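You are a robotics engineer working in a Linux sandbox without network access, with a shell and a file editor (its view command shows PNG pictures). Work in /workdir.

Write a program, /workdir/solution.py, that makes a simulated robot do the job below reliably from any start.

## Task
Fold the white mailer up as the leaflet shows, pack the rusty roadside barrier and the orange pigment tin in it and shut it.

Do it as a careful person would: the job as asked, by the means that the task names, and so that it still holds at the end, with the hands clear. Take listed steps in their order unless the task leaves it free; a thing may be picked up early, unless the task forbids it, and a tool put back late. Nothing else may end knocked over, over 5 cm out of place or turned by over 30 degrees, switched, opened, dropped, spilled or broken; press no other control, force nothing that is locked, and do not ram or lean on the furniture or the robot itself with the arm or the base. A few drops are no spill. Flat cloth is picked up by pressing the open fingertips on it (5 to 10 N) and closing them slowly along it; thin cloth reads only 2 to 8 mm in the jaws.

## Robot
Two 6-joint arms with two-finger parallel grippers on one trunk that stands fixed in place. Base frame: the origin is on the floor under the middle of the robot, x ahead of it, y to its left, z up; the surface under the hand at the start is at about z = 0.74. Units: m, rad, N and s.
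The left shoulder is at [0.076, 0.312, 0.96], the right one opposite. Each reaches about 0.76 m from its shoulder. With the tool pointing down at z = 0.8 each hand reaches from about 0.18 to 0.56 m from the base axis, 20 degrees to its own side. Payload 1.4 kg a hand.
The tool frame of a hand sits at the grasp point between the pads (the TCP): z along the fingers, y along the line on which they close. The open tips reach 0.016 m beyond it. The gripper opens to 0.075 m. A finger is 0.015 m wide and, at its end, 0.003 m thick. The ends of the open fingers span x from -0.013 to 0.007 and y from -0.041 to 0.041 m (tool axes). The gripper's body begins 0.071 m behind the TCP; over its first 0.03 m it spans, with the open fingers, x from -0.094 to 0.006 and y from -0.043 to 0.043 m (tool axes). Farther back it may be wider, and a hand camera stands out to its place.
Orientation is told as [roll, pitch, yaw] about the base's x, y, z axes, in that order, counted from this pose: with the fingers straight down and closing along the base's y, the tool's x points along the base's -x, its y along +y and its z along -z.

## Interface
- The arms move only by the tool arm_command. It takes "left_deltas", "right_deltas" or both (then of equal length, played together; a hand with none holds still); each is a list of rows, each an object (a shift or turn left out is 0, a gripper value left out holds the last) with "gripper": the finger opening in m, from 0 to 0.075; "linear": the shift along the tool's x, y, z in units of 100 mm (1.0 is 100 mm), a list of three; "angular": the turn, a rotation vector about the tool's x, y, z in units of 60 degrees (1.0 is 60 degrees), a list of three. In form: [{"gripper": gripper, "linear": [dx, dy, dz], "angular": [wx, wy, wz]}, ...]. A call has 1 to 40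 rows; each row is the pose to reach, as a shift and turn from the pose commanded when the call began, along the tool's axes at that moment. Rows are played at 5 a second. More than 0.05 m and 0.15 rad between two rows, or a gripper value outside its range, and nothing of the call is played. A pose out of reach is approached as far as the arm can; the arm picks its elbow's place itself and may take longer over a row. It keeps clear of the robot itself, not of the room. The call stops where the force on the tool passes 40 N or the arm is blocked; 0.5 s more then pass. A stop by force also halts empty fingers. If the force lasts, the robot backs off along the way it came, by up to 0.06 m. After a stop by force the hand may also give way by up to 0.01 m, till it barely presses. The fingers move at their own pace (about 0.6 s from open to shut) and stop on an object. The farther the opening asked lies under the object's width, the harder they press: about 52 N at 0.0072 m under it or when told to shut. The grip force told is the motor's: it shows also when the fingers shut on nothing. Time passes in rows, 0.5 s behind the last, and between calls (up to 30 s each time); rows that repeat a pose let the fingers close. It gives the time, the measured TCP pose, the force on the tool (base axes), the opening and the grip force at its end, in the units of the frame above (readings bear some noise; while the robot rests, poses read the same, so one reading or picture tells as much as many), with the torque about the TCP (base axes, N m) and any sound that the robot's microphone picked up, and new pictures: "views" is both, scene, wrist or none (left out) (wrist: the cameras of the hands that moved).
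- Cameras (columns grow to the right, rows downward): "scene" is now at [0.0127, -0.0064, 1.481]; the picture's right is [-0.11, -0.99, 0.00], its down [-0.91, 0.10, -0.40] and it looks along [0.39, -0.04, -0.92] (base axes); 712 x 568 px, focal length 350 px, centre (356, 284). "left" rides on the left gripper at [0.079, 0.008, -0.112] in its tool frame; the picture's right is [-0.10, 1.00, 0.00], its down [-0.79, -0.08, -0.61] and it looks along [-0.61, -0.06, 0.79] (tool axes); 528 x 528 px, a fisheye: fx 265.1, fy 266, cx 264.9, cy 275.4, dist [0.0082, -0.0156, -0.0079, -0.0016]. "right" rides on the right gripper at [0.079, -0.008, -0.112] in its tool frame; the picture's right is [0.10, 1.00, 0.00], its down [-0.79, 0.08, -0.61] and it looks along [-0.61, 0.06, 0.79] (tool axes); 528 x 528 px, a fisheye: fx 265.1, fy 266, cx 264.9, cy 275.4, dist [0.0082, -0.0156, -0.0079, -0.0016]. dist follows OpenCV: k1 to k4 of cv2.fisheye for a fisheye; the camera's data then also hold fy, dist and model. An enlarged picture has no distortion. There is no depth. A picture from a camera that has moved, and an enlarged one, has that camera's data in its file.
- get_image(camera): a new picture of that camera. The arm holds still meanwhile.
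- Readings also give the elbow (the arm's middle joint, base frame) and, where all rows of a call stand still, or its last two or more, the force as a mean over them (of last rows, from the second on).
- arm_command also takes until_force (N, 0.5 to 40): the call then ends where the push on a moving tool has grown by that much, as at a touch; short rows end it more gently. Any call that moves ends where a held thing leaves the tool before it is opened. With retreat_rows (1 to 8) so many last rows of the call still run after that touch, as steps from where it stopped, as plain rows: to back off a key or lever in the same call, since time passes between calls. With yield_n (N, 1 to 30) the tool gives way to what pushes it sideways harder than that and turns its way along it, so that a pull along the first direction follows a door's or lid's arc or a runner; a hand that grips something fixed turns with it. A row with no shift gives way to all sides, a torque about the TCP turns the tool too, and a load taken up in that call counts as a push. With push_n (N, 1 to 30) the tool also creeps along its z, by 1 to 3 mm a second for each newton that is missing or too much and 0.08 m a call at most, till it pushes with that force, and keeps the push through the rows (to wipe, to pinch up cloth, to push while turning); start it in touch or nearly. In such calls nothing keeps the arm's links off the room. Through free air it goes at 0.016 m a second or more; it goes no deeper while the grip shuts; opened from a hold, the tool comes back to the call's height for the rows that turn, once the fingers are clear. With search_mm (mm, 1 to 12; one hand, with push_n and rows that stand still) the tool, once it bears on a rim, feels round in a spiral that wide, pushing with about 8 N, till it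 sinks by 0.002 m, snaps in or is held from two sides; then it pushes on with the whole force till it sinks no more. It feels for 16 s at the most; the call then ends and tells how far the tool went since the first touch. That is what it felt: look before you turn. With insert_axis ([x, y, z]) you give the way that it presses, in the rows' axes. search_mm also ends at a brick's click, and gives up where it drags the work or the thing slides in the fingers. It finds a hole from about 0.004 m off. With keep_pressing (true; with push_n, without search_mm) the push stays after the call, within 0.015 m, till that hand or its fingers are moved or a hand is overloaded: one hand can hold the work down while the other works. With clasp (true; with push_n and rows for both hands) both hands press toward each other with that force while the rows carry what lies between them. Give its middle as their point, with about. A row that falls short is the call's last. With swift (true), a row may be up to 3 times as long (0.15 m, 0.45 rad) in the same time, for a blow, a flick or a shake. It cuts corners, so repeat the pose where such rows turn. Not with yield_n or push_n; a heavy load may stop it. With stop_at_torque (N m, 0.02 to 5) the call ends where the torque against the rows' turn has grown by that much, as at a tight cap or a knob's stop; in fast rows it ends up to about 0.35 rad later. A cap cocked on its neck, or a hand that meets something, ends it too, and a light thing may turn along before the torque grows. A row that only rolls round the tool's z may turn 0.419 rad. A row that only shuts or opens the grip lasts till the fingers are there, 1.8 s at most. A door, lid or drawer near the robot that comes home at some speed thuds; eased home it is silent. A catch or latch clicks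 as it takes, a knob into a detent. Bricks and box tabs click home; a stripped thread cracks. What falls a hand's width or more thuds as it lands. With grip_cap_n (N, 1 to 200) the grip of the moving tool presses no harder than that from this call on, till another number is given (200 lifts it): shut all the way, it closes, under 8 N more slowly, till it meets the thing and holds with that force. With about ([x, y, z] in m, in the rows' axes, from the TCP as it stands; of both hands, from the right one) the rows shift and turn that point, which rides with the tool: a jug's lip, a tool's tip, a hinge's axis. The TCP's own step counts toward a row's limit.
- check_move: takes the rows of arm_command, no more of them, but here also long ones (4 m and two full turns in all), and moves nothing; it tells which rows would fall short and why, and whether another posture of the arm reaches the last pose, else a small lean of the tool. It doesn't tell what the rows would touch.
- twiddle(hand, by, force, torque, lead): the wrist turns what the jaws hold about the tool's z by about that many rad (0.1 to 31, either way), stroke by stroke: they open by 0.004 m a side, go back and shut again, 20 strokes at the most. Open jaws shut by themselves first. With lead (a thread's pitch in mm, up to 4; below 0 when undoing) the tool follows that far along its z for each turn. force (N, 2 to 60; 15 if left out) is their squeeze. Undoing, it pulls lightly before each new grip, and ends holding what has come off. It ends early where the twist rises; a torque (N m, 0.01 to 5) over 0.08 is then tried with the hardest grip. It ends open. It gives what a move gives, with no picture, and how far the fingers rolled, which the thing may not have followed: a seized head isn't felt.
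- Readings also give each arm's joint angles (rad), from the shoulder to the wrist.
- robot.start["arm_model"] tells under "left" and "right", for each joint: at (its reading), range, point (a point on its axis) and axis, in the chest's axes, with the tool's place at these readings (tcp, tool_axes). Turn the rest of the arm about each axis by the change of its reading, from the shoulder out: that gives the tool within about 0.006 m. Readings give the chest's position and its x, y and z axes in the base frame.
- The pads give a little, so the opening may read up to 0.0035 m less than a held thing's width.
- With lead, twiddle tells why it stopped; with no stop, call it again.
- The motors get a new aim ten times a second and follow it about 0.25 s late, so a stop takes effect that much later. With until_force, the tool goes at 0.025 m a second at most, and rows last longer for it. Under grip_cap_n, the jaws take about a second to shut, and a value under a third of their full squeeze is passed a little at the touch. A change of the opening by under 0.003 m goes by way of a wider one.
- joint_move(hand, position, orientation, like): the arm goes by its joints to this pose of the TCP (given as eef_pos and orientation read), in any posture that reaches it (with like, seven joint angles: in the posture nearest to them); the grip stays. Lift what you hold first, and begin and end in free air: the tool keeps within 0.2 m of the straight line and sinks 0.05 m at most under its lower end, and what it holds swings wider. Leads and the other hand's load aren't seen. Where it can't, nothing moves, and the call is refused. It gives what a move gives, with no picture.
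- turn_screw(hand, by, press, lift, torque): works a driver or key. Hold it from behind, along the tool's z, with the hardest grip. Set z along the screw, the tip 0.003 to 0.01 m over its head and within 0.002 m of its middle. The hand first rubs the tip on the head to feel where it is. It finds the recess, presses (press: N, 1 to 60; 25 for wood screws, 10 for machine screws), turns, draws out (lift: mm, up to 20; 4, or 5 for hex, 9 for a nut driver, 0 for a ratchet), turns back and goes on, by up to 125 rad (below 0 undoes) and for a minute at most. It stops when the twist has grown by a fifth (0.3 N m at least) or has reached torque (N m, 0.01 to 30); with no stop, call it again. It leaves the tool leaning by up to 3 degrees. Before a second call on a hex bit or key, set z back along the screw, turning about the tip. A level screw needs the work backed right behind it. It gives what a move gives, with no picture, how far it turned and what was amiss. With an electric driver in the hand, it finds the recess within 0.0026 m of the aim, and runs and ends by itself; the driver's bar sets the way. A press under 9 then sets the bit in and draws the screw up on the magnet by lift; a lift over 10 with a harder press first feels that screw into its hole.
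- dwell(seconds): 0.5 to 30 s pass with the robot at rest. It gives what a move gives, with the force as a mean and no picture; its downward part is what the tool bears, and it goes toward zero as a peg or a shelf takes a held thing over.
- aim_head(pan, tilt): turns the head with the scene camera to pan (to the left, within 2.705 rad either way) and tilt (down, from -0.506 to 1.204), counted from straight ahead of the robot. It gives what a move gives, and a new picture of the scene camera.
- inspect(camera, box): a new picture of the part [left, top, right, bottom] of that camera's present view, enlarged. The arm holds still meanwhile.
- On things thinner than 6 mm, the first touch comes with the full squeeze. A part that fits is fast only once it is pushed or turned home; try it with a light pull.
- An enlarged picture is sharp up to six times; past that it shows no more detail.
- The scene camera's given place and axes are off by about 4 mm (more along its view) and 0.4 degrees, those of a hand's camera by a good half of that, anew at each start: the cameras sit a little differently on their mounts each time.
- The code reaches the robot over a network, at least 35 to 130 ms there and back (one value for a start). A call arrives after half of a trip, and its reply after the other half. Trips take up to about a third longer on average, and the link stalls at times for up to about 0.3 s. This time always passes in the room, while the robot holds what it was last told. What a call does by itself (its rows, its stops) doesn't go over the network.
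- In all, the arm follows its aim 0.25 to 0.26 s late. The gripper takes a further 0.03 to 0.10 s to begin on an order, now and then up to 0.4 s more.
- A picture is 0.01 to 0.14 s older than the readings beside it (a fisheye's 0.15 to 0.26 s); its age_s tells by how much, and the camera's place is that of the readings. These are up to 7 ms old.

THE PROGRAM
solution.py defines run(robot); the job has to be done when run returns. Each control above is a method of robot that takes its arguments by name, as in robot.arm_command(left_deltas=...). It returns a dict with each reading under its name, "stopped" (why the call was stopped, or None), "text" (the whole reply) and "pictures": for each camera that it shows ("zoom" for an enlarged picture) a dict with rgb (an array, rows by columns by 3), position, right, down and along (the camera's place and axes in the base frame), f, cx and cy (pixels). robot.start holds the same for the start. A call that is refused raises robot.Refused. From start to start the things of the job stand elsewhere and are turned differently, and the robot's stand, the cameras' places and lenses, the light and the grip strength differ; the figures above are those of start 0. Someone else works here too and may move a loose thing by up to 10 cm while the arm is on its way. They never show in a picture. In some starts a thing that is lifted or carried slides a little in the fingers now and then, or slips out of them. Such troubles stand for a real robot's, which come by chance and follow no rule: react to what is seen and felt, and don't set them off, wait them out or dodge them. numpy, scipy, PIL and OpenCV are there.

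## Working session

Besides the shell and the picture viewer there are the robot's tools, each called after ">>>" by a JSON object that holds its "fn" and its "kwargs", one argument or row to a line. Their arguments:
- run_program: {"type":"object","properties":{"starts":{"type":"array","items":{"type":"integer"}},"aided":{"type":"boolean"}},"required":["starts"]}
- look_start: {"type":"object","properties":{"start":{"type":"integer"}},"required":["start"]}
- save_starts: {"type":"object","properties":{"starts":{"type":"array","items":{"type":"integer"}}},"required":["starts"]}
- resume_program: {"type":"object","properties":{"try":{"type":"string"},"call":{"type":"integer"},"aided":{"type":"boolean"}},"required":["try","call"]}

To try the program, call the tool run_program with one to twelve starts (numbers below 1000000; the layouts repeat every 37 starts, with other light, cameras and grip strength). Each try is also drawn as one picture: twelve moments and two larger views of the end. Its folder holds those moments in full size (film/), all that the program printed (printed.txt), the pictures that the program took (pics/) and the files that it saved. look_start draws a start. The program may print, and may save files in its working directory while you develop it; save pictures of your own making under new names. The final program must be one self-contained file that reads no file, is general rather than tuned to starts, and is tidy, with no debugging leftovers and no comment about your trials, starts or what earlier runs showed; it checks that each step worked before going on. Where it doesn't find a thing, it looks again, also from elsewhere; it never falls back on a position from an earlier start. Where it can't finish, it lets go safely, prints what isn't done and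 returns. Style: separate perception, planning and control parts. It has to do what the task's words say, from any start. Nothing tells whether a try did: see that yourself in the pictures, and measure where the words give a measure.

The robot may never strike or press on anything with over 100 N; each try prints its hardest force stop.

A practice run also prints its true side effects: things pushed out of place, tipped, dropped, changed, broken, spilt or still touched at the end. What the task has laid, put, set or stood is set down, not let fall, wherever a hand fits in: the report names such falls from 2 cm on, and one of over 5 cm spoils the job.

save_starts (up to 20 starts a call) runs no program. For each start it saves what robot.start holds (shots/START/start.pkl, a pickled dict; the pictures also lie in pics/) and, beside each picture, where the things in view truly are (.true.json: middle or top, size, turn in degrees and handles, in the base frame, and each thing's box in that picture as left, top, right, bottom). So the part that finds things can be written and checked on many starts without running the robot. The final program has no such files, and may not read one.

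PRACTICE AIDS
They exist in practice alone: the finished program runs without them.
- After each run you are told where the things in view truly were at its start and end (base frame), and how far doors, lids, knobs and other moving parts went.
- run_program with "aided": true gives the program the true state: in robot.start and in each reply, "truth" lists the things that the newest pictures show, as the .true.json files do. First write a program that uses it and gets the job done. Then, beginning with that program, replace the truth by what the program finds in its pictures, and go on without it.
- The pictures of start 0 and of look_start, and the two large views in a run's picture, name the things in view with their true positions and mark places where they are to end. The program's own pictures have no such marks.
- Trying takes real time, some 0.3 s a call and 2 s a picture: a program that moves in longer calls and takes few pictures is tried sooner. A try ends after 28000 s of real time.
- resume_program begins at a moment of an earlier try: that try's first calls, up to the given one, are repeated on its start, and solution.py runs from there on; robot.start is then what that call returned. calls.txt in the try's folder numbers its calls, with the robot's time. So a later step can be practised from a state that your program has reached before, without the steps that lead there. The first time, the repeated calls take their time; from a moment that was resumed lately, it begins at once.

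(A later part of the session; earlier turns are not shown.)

```bash
cd /workdir && cat dev/job.py
```

```text
HANDLES = ("front", "left inner", "right inner", "left back ear", "right back ear")
CLAMPS = (clamp_move, front_clamp_move)
GRIPPABLE, WELL_UP = 21, 28
RAISING_PLACE = (0.40, 0.2, -26)
WORKING_PLACE = (0.42, 0.08, -79)
SECOND_PLACE = (0.44, 0.03, -96)
CLOSING_PLACE = (0.38, 0.03, -102)


class Job(Skills):
    sliding = back_is_up = False

    def achieve(self, what, done, act, tries=4):
        """Acts till the pictures show it done; where the hands find no way, the mailer is laid otherwise."""
        mishaps = 0
        for _ in range(tries):
            if done():
                return
            try:
                act()
            except (Astray, Stuck) as trouble:
                print("  !! STUCK", trouble) if isinstance(trouble, Stuck) else None
                mishaps += 1 + isinstance(trouble, Stuck)
                self.find_again()
                if mishaps > 1:
                    self.lay_otherwise(mishaps - 2)
        if not done():
            raise Stuck(what)

    def lay_otherwise(self, choice):
        places = [pose for pose in self.planner.places(self.mailer, self.home()) if not self.lies_at(pose)]
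        if self.handles() and len(places) > choice and not self.sliding:
            self.slide_to(places[choice])

    def home(self):
        """Where the mailer is best worked on: beside the leaflet while it is flat, then between the hands."""
        m, room = self.mailer, self.room
        if all(map(m.latched, HANDS)):
            x, y, yaw = CLOSING_PLACE
        elif m.locked():
            x, y, yaw = SECOND_PLACE
        elif self.back_is_up:
            x, y, yaw = WORKING_PLACE
        elif min(m[side + " back ear"] for side in HANDS) > 62:
            x, y, yaw = max(RAISING_PLACE[0], room.near + 0.135), min(RAISING_PLACE[1], room.left - 0.27), RAISING_PLACE[2]
        else:
            x, y, yaw = max(0.37, room.near + 0.15), room.left - 0.27, -88
        liked = np.array([max(x, room.near + 0.075), y, yaw])
        return next(iter(self.planner.places(m, liked, 1)), liked)

    def lies_at(self, pose):
        m = self.mailer
        return np.linalg.norm(m.origin[:2] - pose[:2]) < 0.012 and abs((m.yaw - pose[2] + 180) % 360 - 180) < 4

    def handles(self):
        m = self.mailer
        bases = {"front": "floor", "left inner": "left wall", "right inner": "right wall"}
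        return ["front"] if m.locked() else [name for name in HANDLES if m[name] > GRIPPABLE and m[bases.get(name, "back")] < 10]

    def slide_to(self, goal):
        def slide():
            way = self.planner.slide_way(self.mailer, goal)
            if way is None:
                raise Stuck("the mailer has no free way to where the hands reach it")
            for count in (24, 17, 11, 6):
                plan = self.plan(*(slide_move(self.mailer, name, way[:count]) for name in self.handles()))
                if plan.cost < 40:
                    break
            self.bend(plan, *self.handles())
        self.sliding = True
        try:
            self.achieve("the mailer can't be slid to where the hands reach it", lambda: self.lies_at(goal), slide, 6)
        finally:
            self.sliding = False

    def where_best(self, weigh, good):
        """What weigh(mailer) gives, as a cost and a plan; where the mailer lies badly for it, it is slid elsewhere first."""
        cost, plan = weigh(self.mailer)
        for _ in range(2):
            if cost < good or not self.handles():
                break
            best = min(cost, 100) - 5, None
            for pose in self.planner.places(self.mailer, self.home()):
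                if best[0] > good / 2 and not self.lies_at(pose):
                    best = min(best, (weigh(self.mailer.laid(*pose))[0], pose), key=lambda pair: pair[0])
            if best[1] is None:
                break
            self.slide_to(best[1])
            cost, plan = weigh(self.mailer)
        return plan

    def reach(self, *moves, good=15):
        """A plan for one of these moves."""
        def weigh(mailer):
            plan = self.plan(*moves, mailer=mailer)
            return plan.cost, plan
        return self.where_best(weigh, good)

    def hold_for(self, *choices, **changes):
        """A plan for the other hand's hold; a choice is that hold's move and the moves to be made under it."""
        def weigh(mailer):
            best = np.inf, None
            for choice in choices:
                if best[0] > 15:
                    best = min(best, self.plan_hold(mailer, changes, *choice), key=lambda pair: pair[0])
            return best
        return self.where_best(weigh, 28)

    def lift_edge(self, name):
        """Pinches a flat panel up till it rests high enough to be gripped."""
        self.achieve(f"the {name} doesn't come up", lambda: self.mailer[name] > WELL_UP,
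                     lambda: self.pinch(self.reach(pinch_move(name)), name), 8)

    def lift_edges(self, names):
        """Those that the hands get at best come first."""
        while low := [name for name in names if self.mailer[name] <= GRIPPABLE]:
            self.lift_edge(min(low, key=lambda name: self.plan(pinch_move(name), rounds=3).cost))

    def fold_ear(self, ear, move):
        self.achieve(f"the {ear} doesn't stay in", lambda: self.mailer[ear] > 70,
                     lambda: self.bend(self.reach(move), ear, ear.split()[1]))

    def raise_back(self):
        """Lifts the back wall by an ear till it rests half way up."""
        def lifts(angle):
            return [back_wall_move(side, angle) for side in HANDS]

        def lift():
            plan = self.plan(*lifts(106))
            if plan.cost > 12:
                plan = self.reach(*lifts(84 if self.mailer["back"] < 14 else 106), good=12)
            self.bend(plan, "back", "left back ear", "right back ear")
        enough = iter((36, 36, 35, 34, 32, 30, 28))
        self.achieve("the back wall doesn't come up", lambda: self.mailer["back"] > next(enough), lift, 6)
        self.back_is_up = True

    def stand_front(self):
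        """Folds the front wall down over the floor, from where it springs back upright."""
        enough = iter((76, 76, 74, 72, 70))

        def flatten():
            hold = self.hold_for(*((side_pin_move, flatten_move(hand)) for hand in HANDS))
            self.pin(hold)
            plan = self.plan(flatten_move(other(hold.hand)))
            self.flatten(plan)
            self.let_go()
            self.look(plan.hand, unsure={"front": (55, 105), "left front ear": (-55, 5), "right front ear": (-55, 5)})
        self.achieve("the front wall doesn't stay up", lambda: self.mailer["front"] > next(enough), flatten)

    def lift_side(self, side):
        wall, inner = side + " wall", side + " inner"

        def lift():
            if self.mailer.latched(other(side)) and not self.holding:
                self.pin(self.hold_for(*((clamp, side_move(side), roll_move(side)) for clamp in CLAMPS)))
            elif not self.holding:
                self.pin(self.hold_for((pin_move, side_move(side))))
            self.bend(self.plan(side_move(side)), wall, inner)
        self.achieve(f"the {wall} doesn't come up", lambda: self.mailer[wall] > 22, lift)

    def roll_in(self, side):
        """The other hand holds the mailer down, and the back wall upright while no side does."""
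        wall, first = side + " wall", not self.mailer.latched(other(side))

        def roll_propped():
            self.lift_side(side)
            self.let_go()
            hold, rest = self.hold_for((prop_move, roll_move(side)), back=89), self.mailer["back"]
            prop = self.prop(hold)
            plan = self.plan(roll_move(side), mailer=self.mailer.folded({"back": 89}), beside=self.planner.swept(hold.hand, prop["rise"]))
            self.roll(plan, side, prop)
            self.let_go()
            if not self.mailer.latched(side):
                self.mailer = self.mailer.folded({"back": rest, other(side) + " back ear": 76})
                self.look(hold.hand, unsure={"back": (15, 50), wall: (0, 80), side + " back ear": (55, 90)})

        def roll_clamped():
            self.lift_side(side)
            if not self.holding:
                self.pin(self.hold_for(*((clamp, roll_move(side)) for clamp in CLAMPS)))
            self.roll(self.plan(roll_move(side)), side)
        self.achieve(f"the {wall} doesn't lock", lambda: self.mailer.latched(side), roll_propped if first else roll_clamped, 5)
        self.let_go()

    def crease(self, name, move, enough):
        self.achieve(f"the {name} doesn't stay bent", lambda: self.mailer[name] > enough,
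                     lambda: self.bend(self.reach(move), name))

    def flatten_wing(self, side):
        """Pinches a wing against the lid, from where it springs back square."""
        wing = side + " wing"

        def flatten():
            if not self.holding:
                self.pin(self.hold_for((front_clamp_move, wing_flat_move(side))))
            self.close(self.plan(wing_flat_move(side)), {wing: (35, 115)})
        self.achieve(f"the {wing} doesn't stay square", lambda: self.mailer[wing] > 86, flatten, 3)
        self.let_go()

    def shut(self):
        """Tucks the flap in and presses the lid home; a lid that came down with its flap outside is led up again."""
        def tuck():
            if self.mailer.ajar < 70:
                self.bend(self.reach(reopen_move()), "lid", "flap")
            self.crease("flap", flap_move(110), 45)
            self.pin(self.hold_for(*((backstop_move, tuck_move(hand)) for hand in HANDS)))
            self.tuck(self.plan(tuck_move(other(self.holding[0]))))

        def press():
            self.close(self.plan(shut_move()), {"lid": (65, 98)})
            pressed.append(self.mailer.ajar < 22)
        pressed = []
        self.achieve("the lid isn't tucked in", lambda: self.mailer.ajar < 25, tuck)
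        self.achieve("the lid doesn't stay shut", lambda: any(pressed), press, 3)

    def clear_table(self):
        """Sets the goods aside where they would be in the way of the folding."""
        for name in (*GOODS, *GOODS):
            try:
                plans = (self.plan(aside_move(self.room, name, pose)) for pose in self.planner.spots(name, self.mailer, WORKING_PLACE))
                plan = next((plan for plan in plans if plan.cost < 15), None)
                if plan:
                    self.carry(plan, name)
            except Astray:
                self.find_again()

    def pack(self, name):
        def packed():
            return self.mailer.encloses(self.room.blocks[name].rim(), 5 if name == "barrier" else 0).all()
        self.achieve(f"the {name} isn't in the mailer", packed, lambda: self.carry(self.plan(pack_move(self.room, name)), name), 6)

    def fold_ends(self):
        self.lift_edges(HANDLES)
        for side in HANDS:
            self.fold_ear(side + " back ear", back_ear_move(side))
        self.raise_back()

    def fold_front(self):
        self.slide_to(self.home())
        self.stand_front()
        for side in HANDS:
            self.fold_ear(side + " front ear", front_ear_move(side))

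    def fold_side(self, side):
        if self.mailer.latched(other(side)):
            self.slide_to(self.home())
        self.roll_in(side)

    def pack_goods(self):
        self.slide_to(self.home())
        for name in GOODS:
            self.pack(name)
        for name in GOODS:
            del self.room.blocks[name]

    def fold_wings(self):
        for side in HANDS:
            self.crease(side + " wing", wing_move(side, 100), 36)
        for side in HANDS:
            self.flatten_wing(side)
```

```bash
cd /workdir && cat dev/skills.py dev/work.py
```

```text
class Skills(Workplace):
    """The strokes as the hands play them."""

    def pinch(self, plan, name):
        hand, stroke, rest = plan.hand, self.approach(plan), self.mailer[name]
        self.hands.follow(hand, stroke["hover"])
        self.hands.settle(hand)
        self.hands.follow(hand, stroke["land"])
        stroke = plan(self.mailer, held=self.hands.squeeze(hand, 40, 12))
        tell(self, hand, "shut")
        self.hands.anchor(hand, stroke["tip"][0])
        for step in stroke["tip"]:
            step.opening = 40
        self.hands.follow(hand, stroke["tip"])
        tell(self, hand, "tipped")
        self.hands.follow(hand, stroke["leave"], grip_cap_n=200)
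        self.mailer = stroke["leave"][-1].mailer
        self.look(hand, unsure={name: (rest - 3, self.mailer[name] + 30)})

    def take(self, plan):
        """Grips a panel and leads it; gives the stroke, or None where the fingers shut on nothing."""
        hand, stroke = plan.hand, self.approach(plan)
        self.hands.follow(hand, stroke["reach"] + stroke["lead"][:1])
        width = self.hands.squeeze(hand, 0)
        tell(self, hand, "gripped")
        if not 1 < width < 4.5:
            raise Astray
        for steps in ([stroke["lead"][i:i + 3] for i in range(1, len(stroke["lead"]), 3)] if EACH else [stroke["lead"][1:]]):
            self.hands.follow(hand, steps)
            tell(self, hand, "led")
        return stroke

    def bend(self, plan, *names):
        """Leads a panel in a grip, lets go and looks at these creases."""
        before, stroke = self.mailer, self.take(plan)
        self.hands.follow(plan.hand, stroke["leave"])
        self.mailer = stroke["leave"][-1].mailer
        self.look(plan.hand, unsure={name: (min(before[name], self.mailer[name] - 25), self.mailer[name] + 15) for name in names})

    def plan_hold(self, mailer, changes, hold_move, *moves):
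        """Plans the other hand's hold, which makes these changes, so that it leaves room for these moves.

        Gives the whole cost and the plan for the hold.
        """
        tried, beside = [], None
        while len(tried) < 4 and all(cost > 12 for cost, _ in tried):
            state, steps, cost = mailer.folded(changes), [], 0.0
            for move in moves:
                plan = self.plan(move, mailer=state, beside=beside)
                steps, cost = steps + steps_of(plan(state)), cost + plan.cost
                state = steps[-1].mailer
            hold = self.plan(hold_move(other(plan.hand), [step.mailer for step in steps[4:-3:3]]), mailer=mailer,
                             beside=self.planner.swept(plan.hand, steps))
            tried.append((cost + hold.cost, hold))
            if beside is None and cost >= 100:
                break
            beside = self.planner.swept(hold.hand, hold(mailer)["stay"][:1])
        return min(tried, key=lambda pair: pair[0])

    def pin(self, hold):
        stroke = self.approach(hold)
        landed = self.hands.follow(hold.hand, stroke["hover"] + stroke["land"])
        tell(self, hold.hand, "pinned")
        self.holding = hold.hand, stroke["leave"]
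        if not landed or (stroke["hover"][0].opening > 0 and self.hands[hold.hand].width < 1):
            raise Astray

    def prop(self, hold):
        stroke = self.take(hold)
        self.holding, self.mailer = (hold.hand, stroke["lower"]), stroke["lead"][-1].mailer
        return stroke

    def flatten(self, plan):
        hand, stroke = plan.hand, self.approach(plan)
        self.hands.follow(hand, stroke["reach"] + stroke["lead"][:1])
        self.hands.squeeze(hand, 0)
        self.hands.follow(hand, stroke["lead"][1:])
        tell(self, hand, "upright")
        for steps in ([[s] for s in stroke["press"]] if EACH else [stroke["press"]]):
            self.hands.follow(hand, steps)
            tell(self, hand, "pressed")
        for steps in stroke["ease"][:2], stroke["ease"][2:]:
            self.hands.follow(hand, steps)
        self.hands.follow(hand, stroke["leave"])
        self.mailer = stroke["leave"][-1].mailer

    def seat(self, hand, stroke):
        """Works a roll's tabs into their slots: the fingers bring them over the slots while nothing presses on them."""
        hands, clicks = self.hands, self.hands.clicks
        hands.insist(hand, stroke["down"])
        tell(self, hand, "down")
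        for attempt in range(4):
            if attempt % 2:
                hands.insist(hand, stroke["ease"][:1] + stroke["crease"])
                tell(self, hand, "creased")
            hands.insist(hand, stroke["ease"][0 if attempt < 2 or attempt % 2 else 1:])
            width = hands.squeeze(hand, 5, 6)
            tell(self, hand, "narrow")
            if not 7.5 < width < 16 or hands[hand].lag() > 0.025:
                break
            hands.squeeze(hand, stroke["seat"][0].opening, 25)
            tell(self, hand, "loose")
            hands.insist(hand, stroke["seat"])
            tell(self, hand, "pressed")
            for opening in (5, 13, 5, 13):
                if hands.clicks == clicks or opening > 5:
                    hands.squeeze(hand, opening, 20)
                    tell(self, hand, f"o{opening}")
            if hands.clicks > clicks:
                return True
        return False

    def roll(self, plan, side, prop=None):
        """Rolls a side in and sees whether it stays; a prop brings the back wall upright once the side is up."""
        hand, stroke = plan.hand, self.approach(plan)
        wall, top, inner = (f"{side} {part}" for part in ("wall", "top", "inner"))
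        self.hands.follow(hand, stroke["reach"])
        self.hands.insist(hand, stroke["up"], together=True, grip_cap_n=25)
        tell(self, hand, "up")
        if prop:
            self.hands.follow(other(hand), prop["rise"])
            tell(self, other(hand), "risen")
            self.mailer = self.mailer.folded({"back": 89})
        self.hands.insist(hand, stroke["over"], together=True)
        tell(self, hand, "over")
        if self.hands[hand].lag() < 0.02 and self.seat(hand, stroke):
            self.hands.insist(hand, stroke["leave"], grip_cap_n=200)
        else:
            self.withdraw(hand, 22)
        tell(self, hand, "left")
        ears = {f"{side} {end} ear": 82 for end in ("front", "back")}
        locked = self.mailer.folded({name: 90 for name in (wall, top, inner, *ears)})
        self.look(hand, guesses=[(locked, {"front": (75, 90)}),
                                 (self.mailer.folded({wall: 50, top: 25, inner: 75, **ears}), {wall: (0, 80), inner: (30, 120), top: (0, 60)})])
        if prop and self.mailer.latched(side):
            self.holding = other(hand), prop["leave"]

    def close(self, plan, unsure):
        """Plays a stroke on the lid and looks at these creases."""
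        hand, stroke = plan.hand, self.approach(plan)
        self.hands.follow(hand, stroke["reach"])
        for steps in ([[s] for s in stroke["close"]] if EACH else [stroke["close"]]):
            self.hands.follow(hand, steps)
            tell(self, hand, "close")
        snap(self)
        self.hands.follow(hand, stroke["leave"])
        self.mailer = stroke["leave"][-1].mailer
        self.look(hand, unsure=unsure)

    def tuck(self, plan):
        hand, stroke = plan.hand, self.approach(plan)
        self.hands.follow(hand, stroke["reach"])
        reached = self.hands.steer(hand, stroke["close"])
        self.hands[hand].trim = np.zeros(6)
        if reached == len(stroke["close"]):
            self.hands.follow(hand, stroke["leave"])
        else:
            self.hands.follow(hand, stroke["close"][reached::-1] + stroke["reach"][::-1])
        self.let_go()
        self.mailer = stroke["leave"][-1].mailer
        self.look(hand, guesses=self.possible_states())

    def pick(self, plan, name):
        """Takes one of the goods where the hand's camera shows it; gives how wide it is in the fingers."""
        hand, blocks = plan.hand, self.room.blocks
        self.set_out(plan)
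        seen = self.spot(name, self.eyes.wrist(hand), blocks[name], 0.04)
        if seen is None or abs(np.sin(seen.yaw - blocks[name].yaw)) > 0.3:
            raise Astray
        blocks[name] = Block(seen.centre, GOODS[name], blocks[name].yaw + np.arctan(np.tan(seen.yaw - blocks[name].yaw)))
        stroke = plan(self.mailer)
        self.hands.follow(hand, stroke["hover"] + stroke["reach"][:1])
        self.hands.settle(hand)
        self.hands.follow(hand, stroke["reach"][1:])
        width = self.hands.squeeze(hand, 0, 25)
        tell(self, hand, "picked")
        if not 12 < width < GOODS[name][1] / MM + 5:
            raise Astray
        return width

    def carry(self, plan, name):
        """Sets one of the goods down elsewhere, or back where the way there fails, and looks where it stands."""
        hand, arm, blocks, width = plan.hand, self.hands[plan.hand], self.room.blocks, self.pick(plan, name)
        stroke, (p, R) = plan(self.mailer, width=width), arm.kin.forward(arm.angles())[:2]
        good, arrived = blocks[name], False
        load = (good.rim() - p) @ R
        try:
            if self.hands.follow(hand, stroke["lift"]):
                self.go_to(hand, stroke["set"][0], load)
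                if self.mailer.encloses(stroke["set"][-1].p):
                    self.look(hand)
                arrived = True
        finally:
            if not arrived and abs(arm.width - width) < 5:
                self.go_to(hand, stroke["lift"][-1], load)
                self.hands.follow(hand, stroke["back"])
        if not arrived:
            raise Astray
        stroke = plan(self.mailer, width=width)
        self.hands.follow(hand, stroke["set"][:2])
        self.hands.settle(hand)
        self.hands.follow(hand, stroke["set"][2:])
        tell(self, hand, "set")
        p_set, R_set = arm.kin.forward(arm.angles())[:2]
        left = Block(p_set + R_set @ R.T @ (good.centre - p), GOODS[name])
        self.hands.squeeze(hand, stroke["leave"][0].opening)
        self.hands.follow(hand, stroke["leave"])
        seen = self.spot(name, self.eyes.wrist(hand), left, 0.03) or left
        print("  left at", left.centre, seen.centre, np.degrees(seen.yaw))
        blocks[name] = Block(seen.centre + arm.shift, GOODS[name], seen.yaw)
        if seen is left:
            raise Astray


HEAD_TURNS = (0.0, 1.15), (0.3, 1.1), (-0.3, 1.1), (0.0, 1.2)


class Stuck(Exception):
    """A step can't be done."""


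class Astray(Exception):
    """Things aren't as a stroke took them to be."""


def other(hand):
    return HANDS[1 - HANDS.index(hand)]


class Workplace:
    """What the robot knows of the table, and its ways to look and to get about."""

    def __init__(self, robot):
        self.hands, self.room = Hands(robot), Room()
        self.eyes, self.planner = Eyes(robot, self.hands), Planner(self.room, {hand: self.hands[hand].kin for hand in HANDS})
        self.mailer = self.wood = self.holding = None
        self.unsure = {}

    def obstacle(self, hand):
        """The other arm as it stands."""
        arm = self.hands[other(hand)]
        return arm_balls(arm.kin, arm.angles(), arm.width), RADII

    def go(self, hand, q, opening, load=None):
        arm = self.hands[hand]
        way = self.planner.route(hand, arm.target, q, max(opening, arm.width), self.mailer, self.obstacle(hand), load)
        if way is None:
            raise Stuck(f"the {hand} hand finds no free way")
        if not self.hands.travel(hand, way, opening):
            raise Astray

    def go_to(self, hand, step, load=None):
        self.hands[hand].shift = np.zeros(3)
        self.go(hand, self.hands[hand].goal(step)[0], step.opening, load)

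    def park(self, hand):
        kin = self.hands[hand].kin
        q = kin.inverse(np.array([0.17, 0.55 * kin.side, 1.0]), rot(UP, 0.9 * kin.side) @ DOWN)[0]
        if np.abs(q - self.hands[hand].target).max() > 0.2:
            self.go(hand, q, OPEN)

    def survey(self):
        """Finds the table, the blank, the leaflet and the goods with the arms out of the way."""
        for hand in HANDS:
            self.park(hand)
        for pan, tilt in HEAD_TURNS:
            view = self.eyes.scene(pan, tilt)
            top = Overhead(view, (0.1, -0.6), (0.95, 0.75), 0.005)
            self.wood = wood_colour(top)
            found = [] if self.wood is None else find_mailer(view, self.wood, Mailer([0.4, 0.15, TABLE], np.eye(3)))
            if found:
                self.mailer = found[0]
                break
        else:
            raise Stuck("the flat mailer isn't to be seen")
        room = self.room
        table = room.near, room.far, room.right, room.left = find_table(top, self.wood)
        room.far = max(room.far, room.near + 0.55)
        leaflet = find_leaflet(top, self.wood, table, covered_by(self.mailer, view, top, 0.02))
        room.blocks["next table"] = Block((0.6, room.right - 0.33, TABLE), (0.8, 0.6, 0.18))
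        room.blocks["leaflet"] = leaflet or leaflet_at(room.near + 0.33, room.right + 0.48, 0.0, 0.5)

    def spot(self, name, view, near, within):
        """One of the goods as a view shows it near this block, or None."""
        inside = self.mailer.encloses(near.centre)
        ground = TABLE + CARD * inside, self.mailer.encloses if inside else self.room.bears
        rough = find_good(name, view, near.centre[:2], within, 0.002, *ground)
        return rough and find_good(name, view, rough.centre[:2], 0.006, 0.001, *ground, rough.yaw + np.radians(np.arange(-3, 4)))

    def find_goods(self, names):
        """Looks for these goods all over the table, with the hands out of the way."""
        room = self.room
        middle, within = np.array([room.near + 0.18, (room.right + room.left) / 2]), np.array([0.2, 0.46])
        for name in names:
            for pan, tilt in HEAD_TURNS:
                view, found = self.eyes.scene(pan, tilt), None
                if name in room.blocks:
                    found = self.spot(name, self.eyes.close_up(room.blocks[name].rim(), 50), room.blocks[name], 0.03)
                rough = None if found else find_good(name, view, middle, within, 0.0025, TABLE, room.bears)
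                found = found or (rough and self.spot(name, self.eyes.close_up(rough.rim(), 50), rough, 0.03))
                if found:
                    room.blocks[name] = found
                    break
            else:
                raise Stuck(f"the {name} isn't to be seen")

    def blank_in_scene(self):
        """The flat blank as the scene camera alone places it, or None if it isn't where it was."""
        view = self.eyes.close_up(rim_of(self.mailer), 25)
        view.spread = np.array([0.001, 0.001, 0.006, 0.002, 0.002, 0.001])
        blank, agreed, expected = fit_mailer(self.mailer, [view], LOOSE, CUT_AT_START)
        return blank if agreed.sum() > 0.6 * expected.sum() else None

    def sight_blank(self, blank):
        """Looks at the flat blank with both hands from several sides, and learns their errors from its outline."""
        sights, mounts = [], {hand: np.zeros(3) for hand in HANDS}
        for hand in HANDS:
            measured = []
            for q in self.planner.lookouts(hand, self.mailer, 6):
                self.go(hand, q, OPEN)
                view, read = self.eyes.raw(hand)
                measured += [error for error in [self.eyes.learn_mount(hand, view, read)] if error is not None]
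                mounts[hand] = np.median(measured or [np.zeros(3)], 0)
                sight = self.eyes.sight(hand, view, read, self.mailer)
                if sight is not None:
                    sights.append(sight)
                    self.mailer = self.eyes.calibrate(sights, blank, mounts)
            self.park(hand)
        return sights

    def calibrate(self):
        """Learns the errors of both arms and all cameras; the blank has to lie still meanwhile."""
        for _ in range(4):
            blank = self.blank_in_scene()
            if blank is not None:
                self.mailer = blank
                sights, after = self.sight_blank(blank), self.blank_in_scene()
                if after is not None and np.abs(rim_of(after) - rim_of(blank)).max() < 0.005:
                    self.eyes.calibrate_head(self.mailer)
                    self.find_goods(GOODS)
                    return sights
            self.eyes.calibrate([], self.mailer, {hand: np.zeros(3) for hand in HANDS})
            self.survey()
        raise Stuck("the flat mailer doesn't lie still")

    def look(self, *hands, unsure=None, guesses=None):
        """Brings the mailer's state up to date, and the places of the hands that look.

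        unsure gives the angles between which some creases may be; guesses are other states, each with such angles.
        """
        views = [self.eyes.wrist(hand) for hand in hands]
        hubs = [view.hub for view in views]
        views.append(self.eyes.close_up(rim_of(self.mailer)))
        self.unsure.update(unsure or {})
        tried = []
        for guess, spans in guesses or [(self.mailer, self.unsure)]:
            seen = [copy.copy(view) for view in views]
            mailer, agreed, expected = self.eyes.track(guess, seen, spans)
            tried.append((agreed.sum() - 0.45 * expected.sum(), mailer, seen, guess, spans))
        score, mailer, views, self.mailer, self.unsure = max(tried, key=lambda attempt: attempt[0])
        if score < 0:
            raise Astray
        self.mailer, self.unsure = mailer, {}
        for hand, view, hub in zip(hands, views, hubs):
            self.hands[hand].shift = view.hub - hub

    def withdraw(self, hand, wider=14):
        """Opens a hand that is near the mailer a little, and draws it back and up."""
        arm = self.hands[hand]
        p, R = arm.kin.forward(arm.angles())[:2]
        if p[2] < TABLE + 0.11 or self.room.gaps(arm_balls(arm.kin, arm.angles(), arm.width), self.mailer).min() < 3:
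            way = [Step(p + shift, R, (0, 0, 0), min(arm.width + wider, OPEN), None)
                   for shift in (0 * UP, -0.03 * R[:, 2], -0.05 * R[:, 2] + 0.05 * UP)]
            arm.shift = np.zeros(3)
            self.hands.insist(hand, [step for step in way if arm.kin.inverse(step.p, R)[1] > 0] or way[:1], grip_cap_n=200)

    def let_go(self):
        """Ends the hold that one hand has on the mailer."""
        if self.holding:
            self.hands.follow(*self.holding)
        self.holding = None

    def clear_hands(self):
        working = other(self.holding[0]) if self.holding else HANDS[0]
        self.withdraw(working)
        self.let_go()
        self.withdraw(other(working))
        for hand in sorted(HANDS, key=lambda hand: -self.hands[hand].place()[2]):
            self.park(hand)

    def possible_states(self):
        """What the mailer may be like once no hand holds it: states, each with the angles between which creases may be."""
        m = self.mailer
        if m.locked() and m["lid"] > 25:
            return [(m.lid_at(8, 90), {"lid": (65, 98)}), (m.lid_at(45, 58), {"lid": (5, 75), "flap": (40, 85)})]
        loose = {name: (sprung_back(m[name]) - 12, m[name] + 20) for name in list(INDEX)[1:] if m[name] > 10}
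        return [(m, {name: span for name in INDEX if (span := self.unsure.get(name, loose.get(name)))})]

    def find_again(self):
        """Takes the hands away and looks for the mailer all over the table."""
        self.clear_hands()
        for pan, tilt in HEAD_TURNS:
            view, best = self.eyes.scene(pan, tilt), (0.55, None)
            for state, unsure in self.possible_states():
                for guess in find_mailer(view, self.wood, state, 3):
                    mailer, agreed, expected = self.eyes.track(guess, [self.eyes.close_up(rim_of(guess))], unsure, LOOSE)
                    best = max(best, (agreed.sum() / max(expected.sum(), 50), mailer), key=lambda pair: pair[0])
                    if best[0] > 0.75:
                        break
            if best[1] is not None:
                self.mailer, self.unsure = best[1], {}
                return self.find_goods([name for name in GOODS if name in self.room.blocks])
        raise Stuck("the mailer isn't to be seen")

    def plan(self, *moves, mailer=None, beside=None, rounds=5):
        """The best plan for any of these moves; from a cost of 100 on it can't be done."""
        mailer, best = mailer or self.mailer, None
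        for move in moves:
            for hand in move.hands:
                if (self.holding and self.holding[0] == hand) or (best and best.cost < 2):
                    continue
                others = beside or (self.obstacle(hand) if self.holding else None)
                cost, values = self.planner.choose(hand, lambda **v: move.build(mailer, **v), move.ranges, others, rounds)
                if best is None or cost < best.cost:
                    best = Plan(move, hand, cost, values)
        return best

    def set_out(self, plan):
        """Goes to where a stroke begins."""
        if plan.cost >= 100:
            raise Stuck(f"no hand can get at {plan.move.what}")
        if not self.holding:
            self.park(other(plan.hand))
        self.go_to(plan.hand, steps_of(plan(self.mailer))[0])

    def approach(self, plan):
        """Goes to where a stroke begins and gives it as it fits what the hand sees from there."""
        self.set_out(plan)
        planned = self.mailer
        self.look(plan.hand)
        if np.linalg.norm(self.mailer.at(0, -100) - planned.at(0, -100)) > 0.02:
            raise Astray
        return plan(self.mailer)
```

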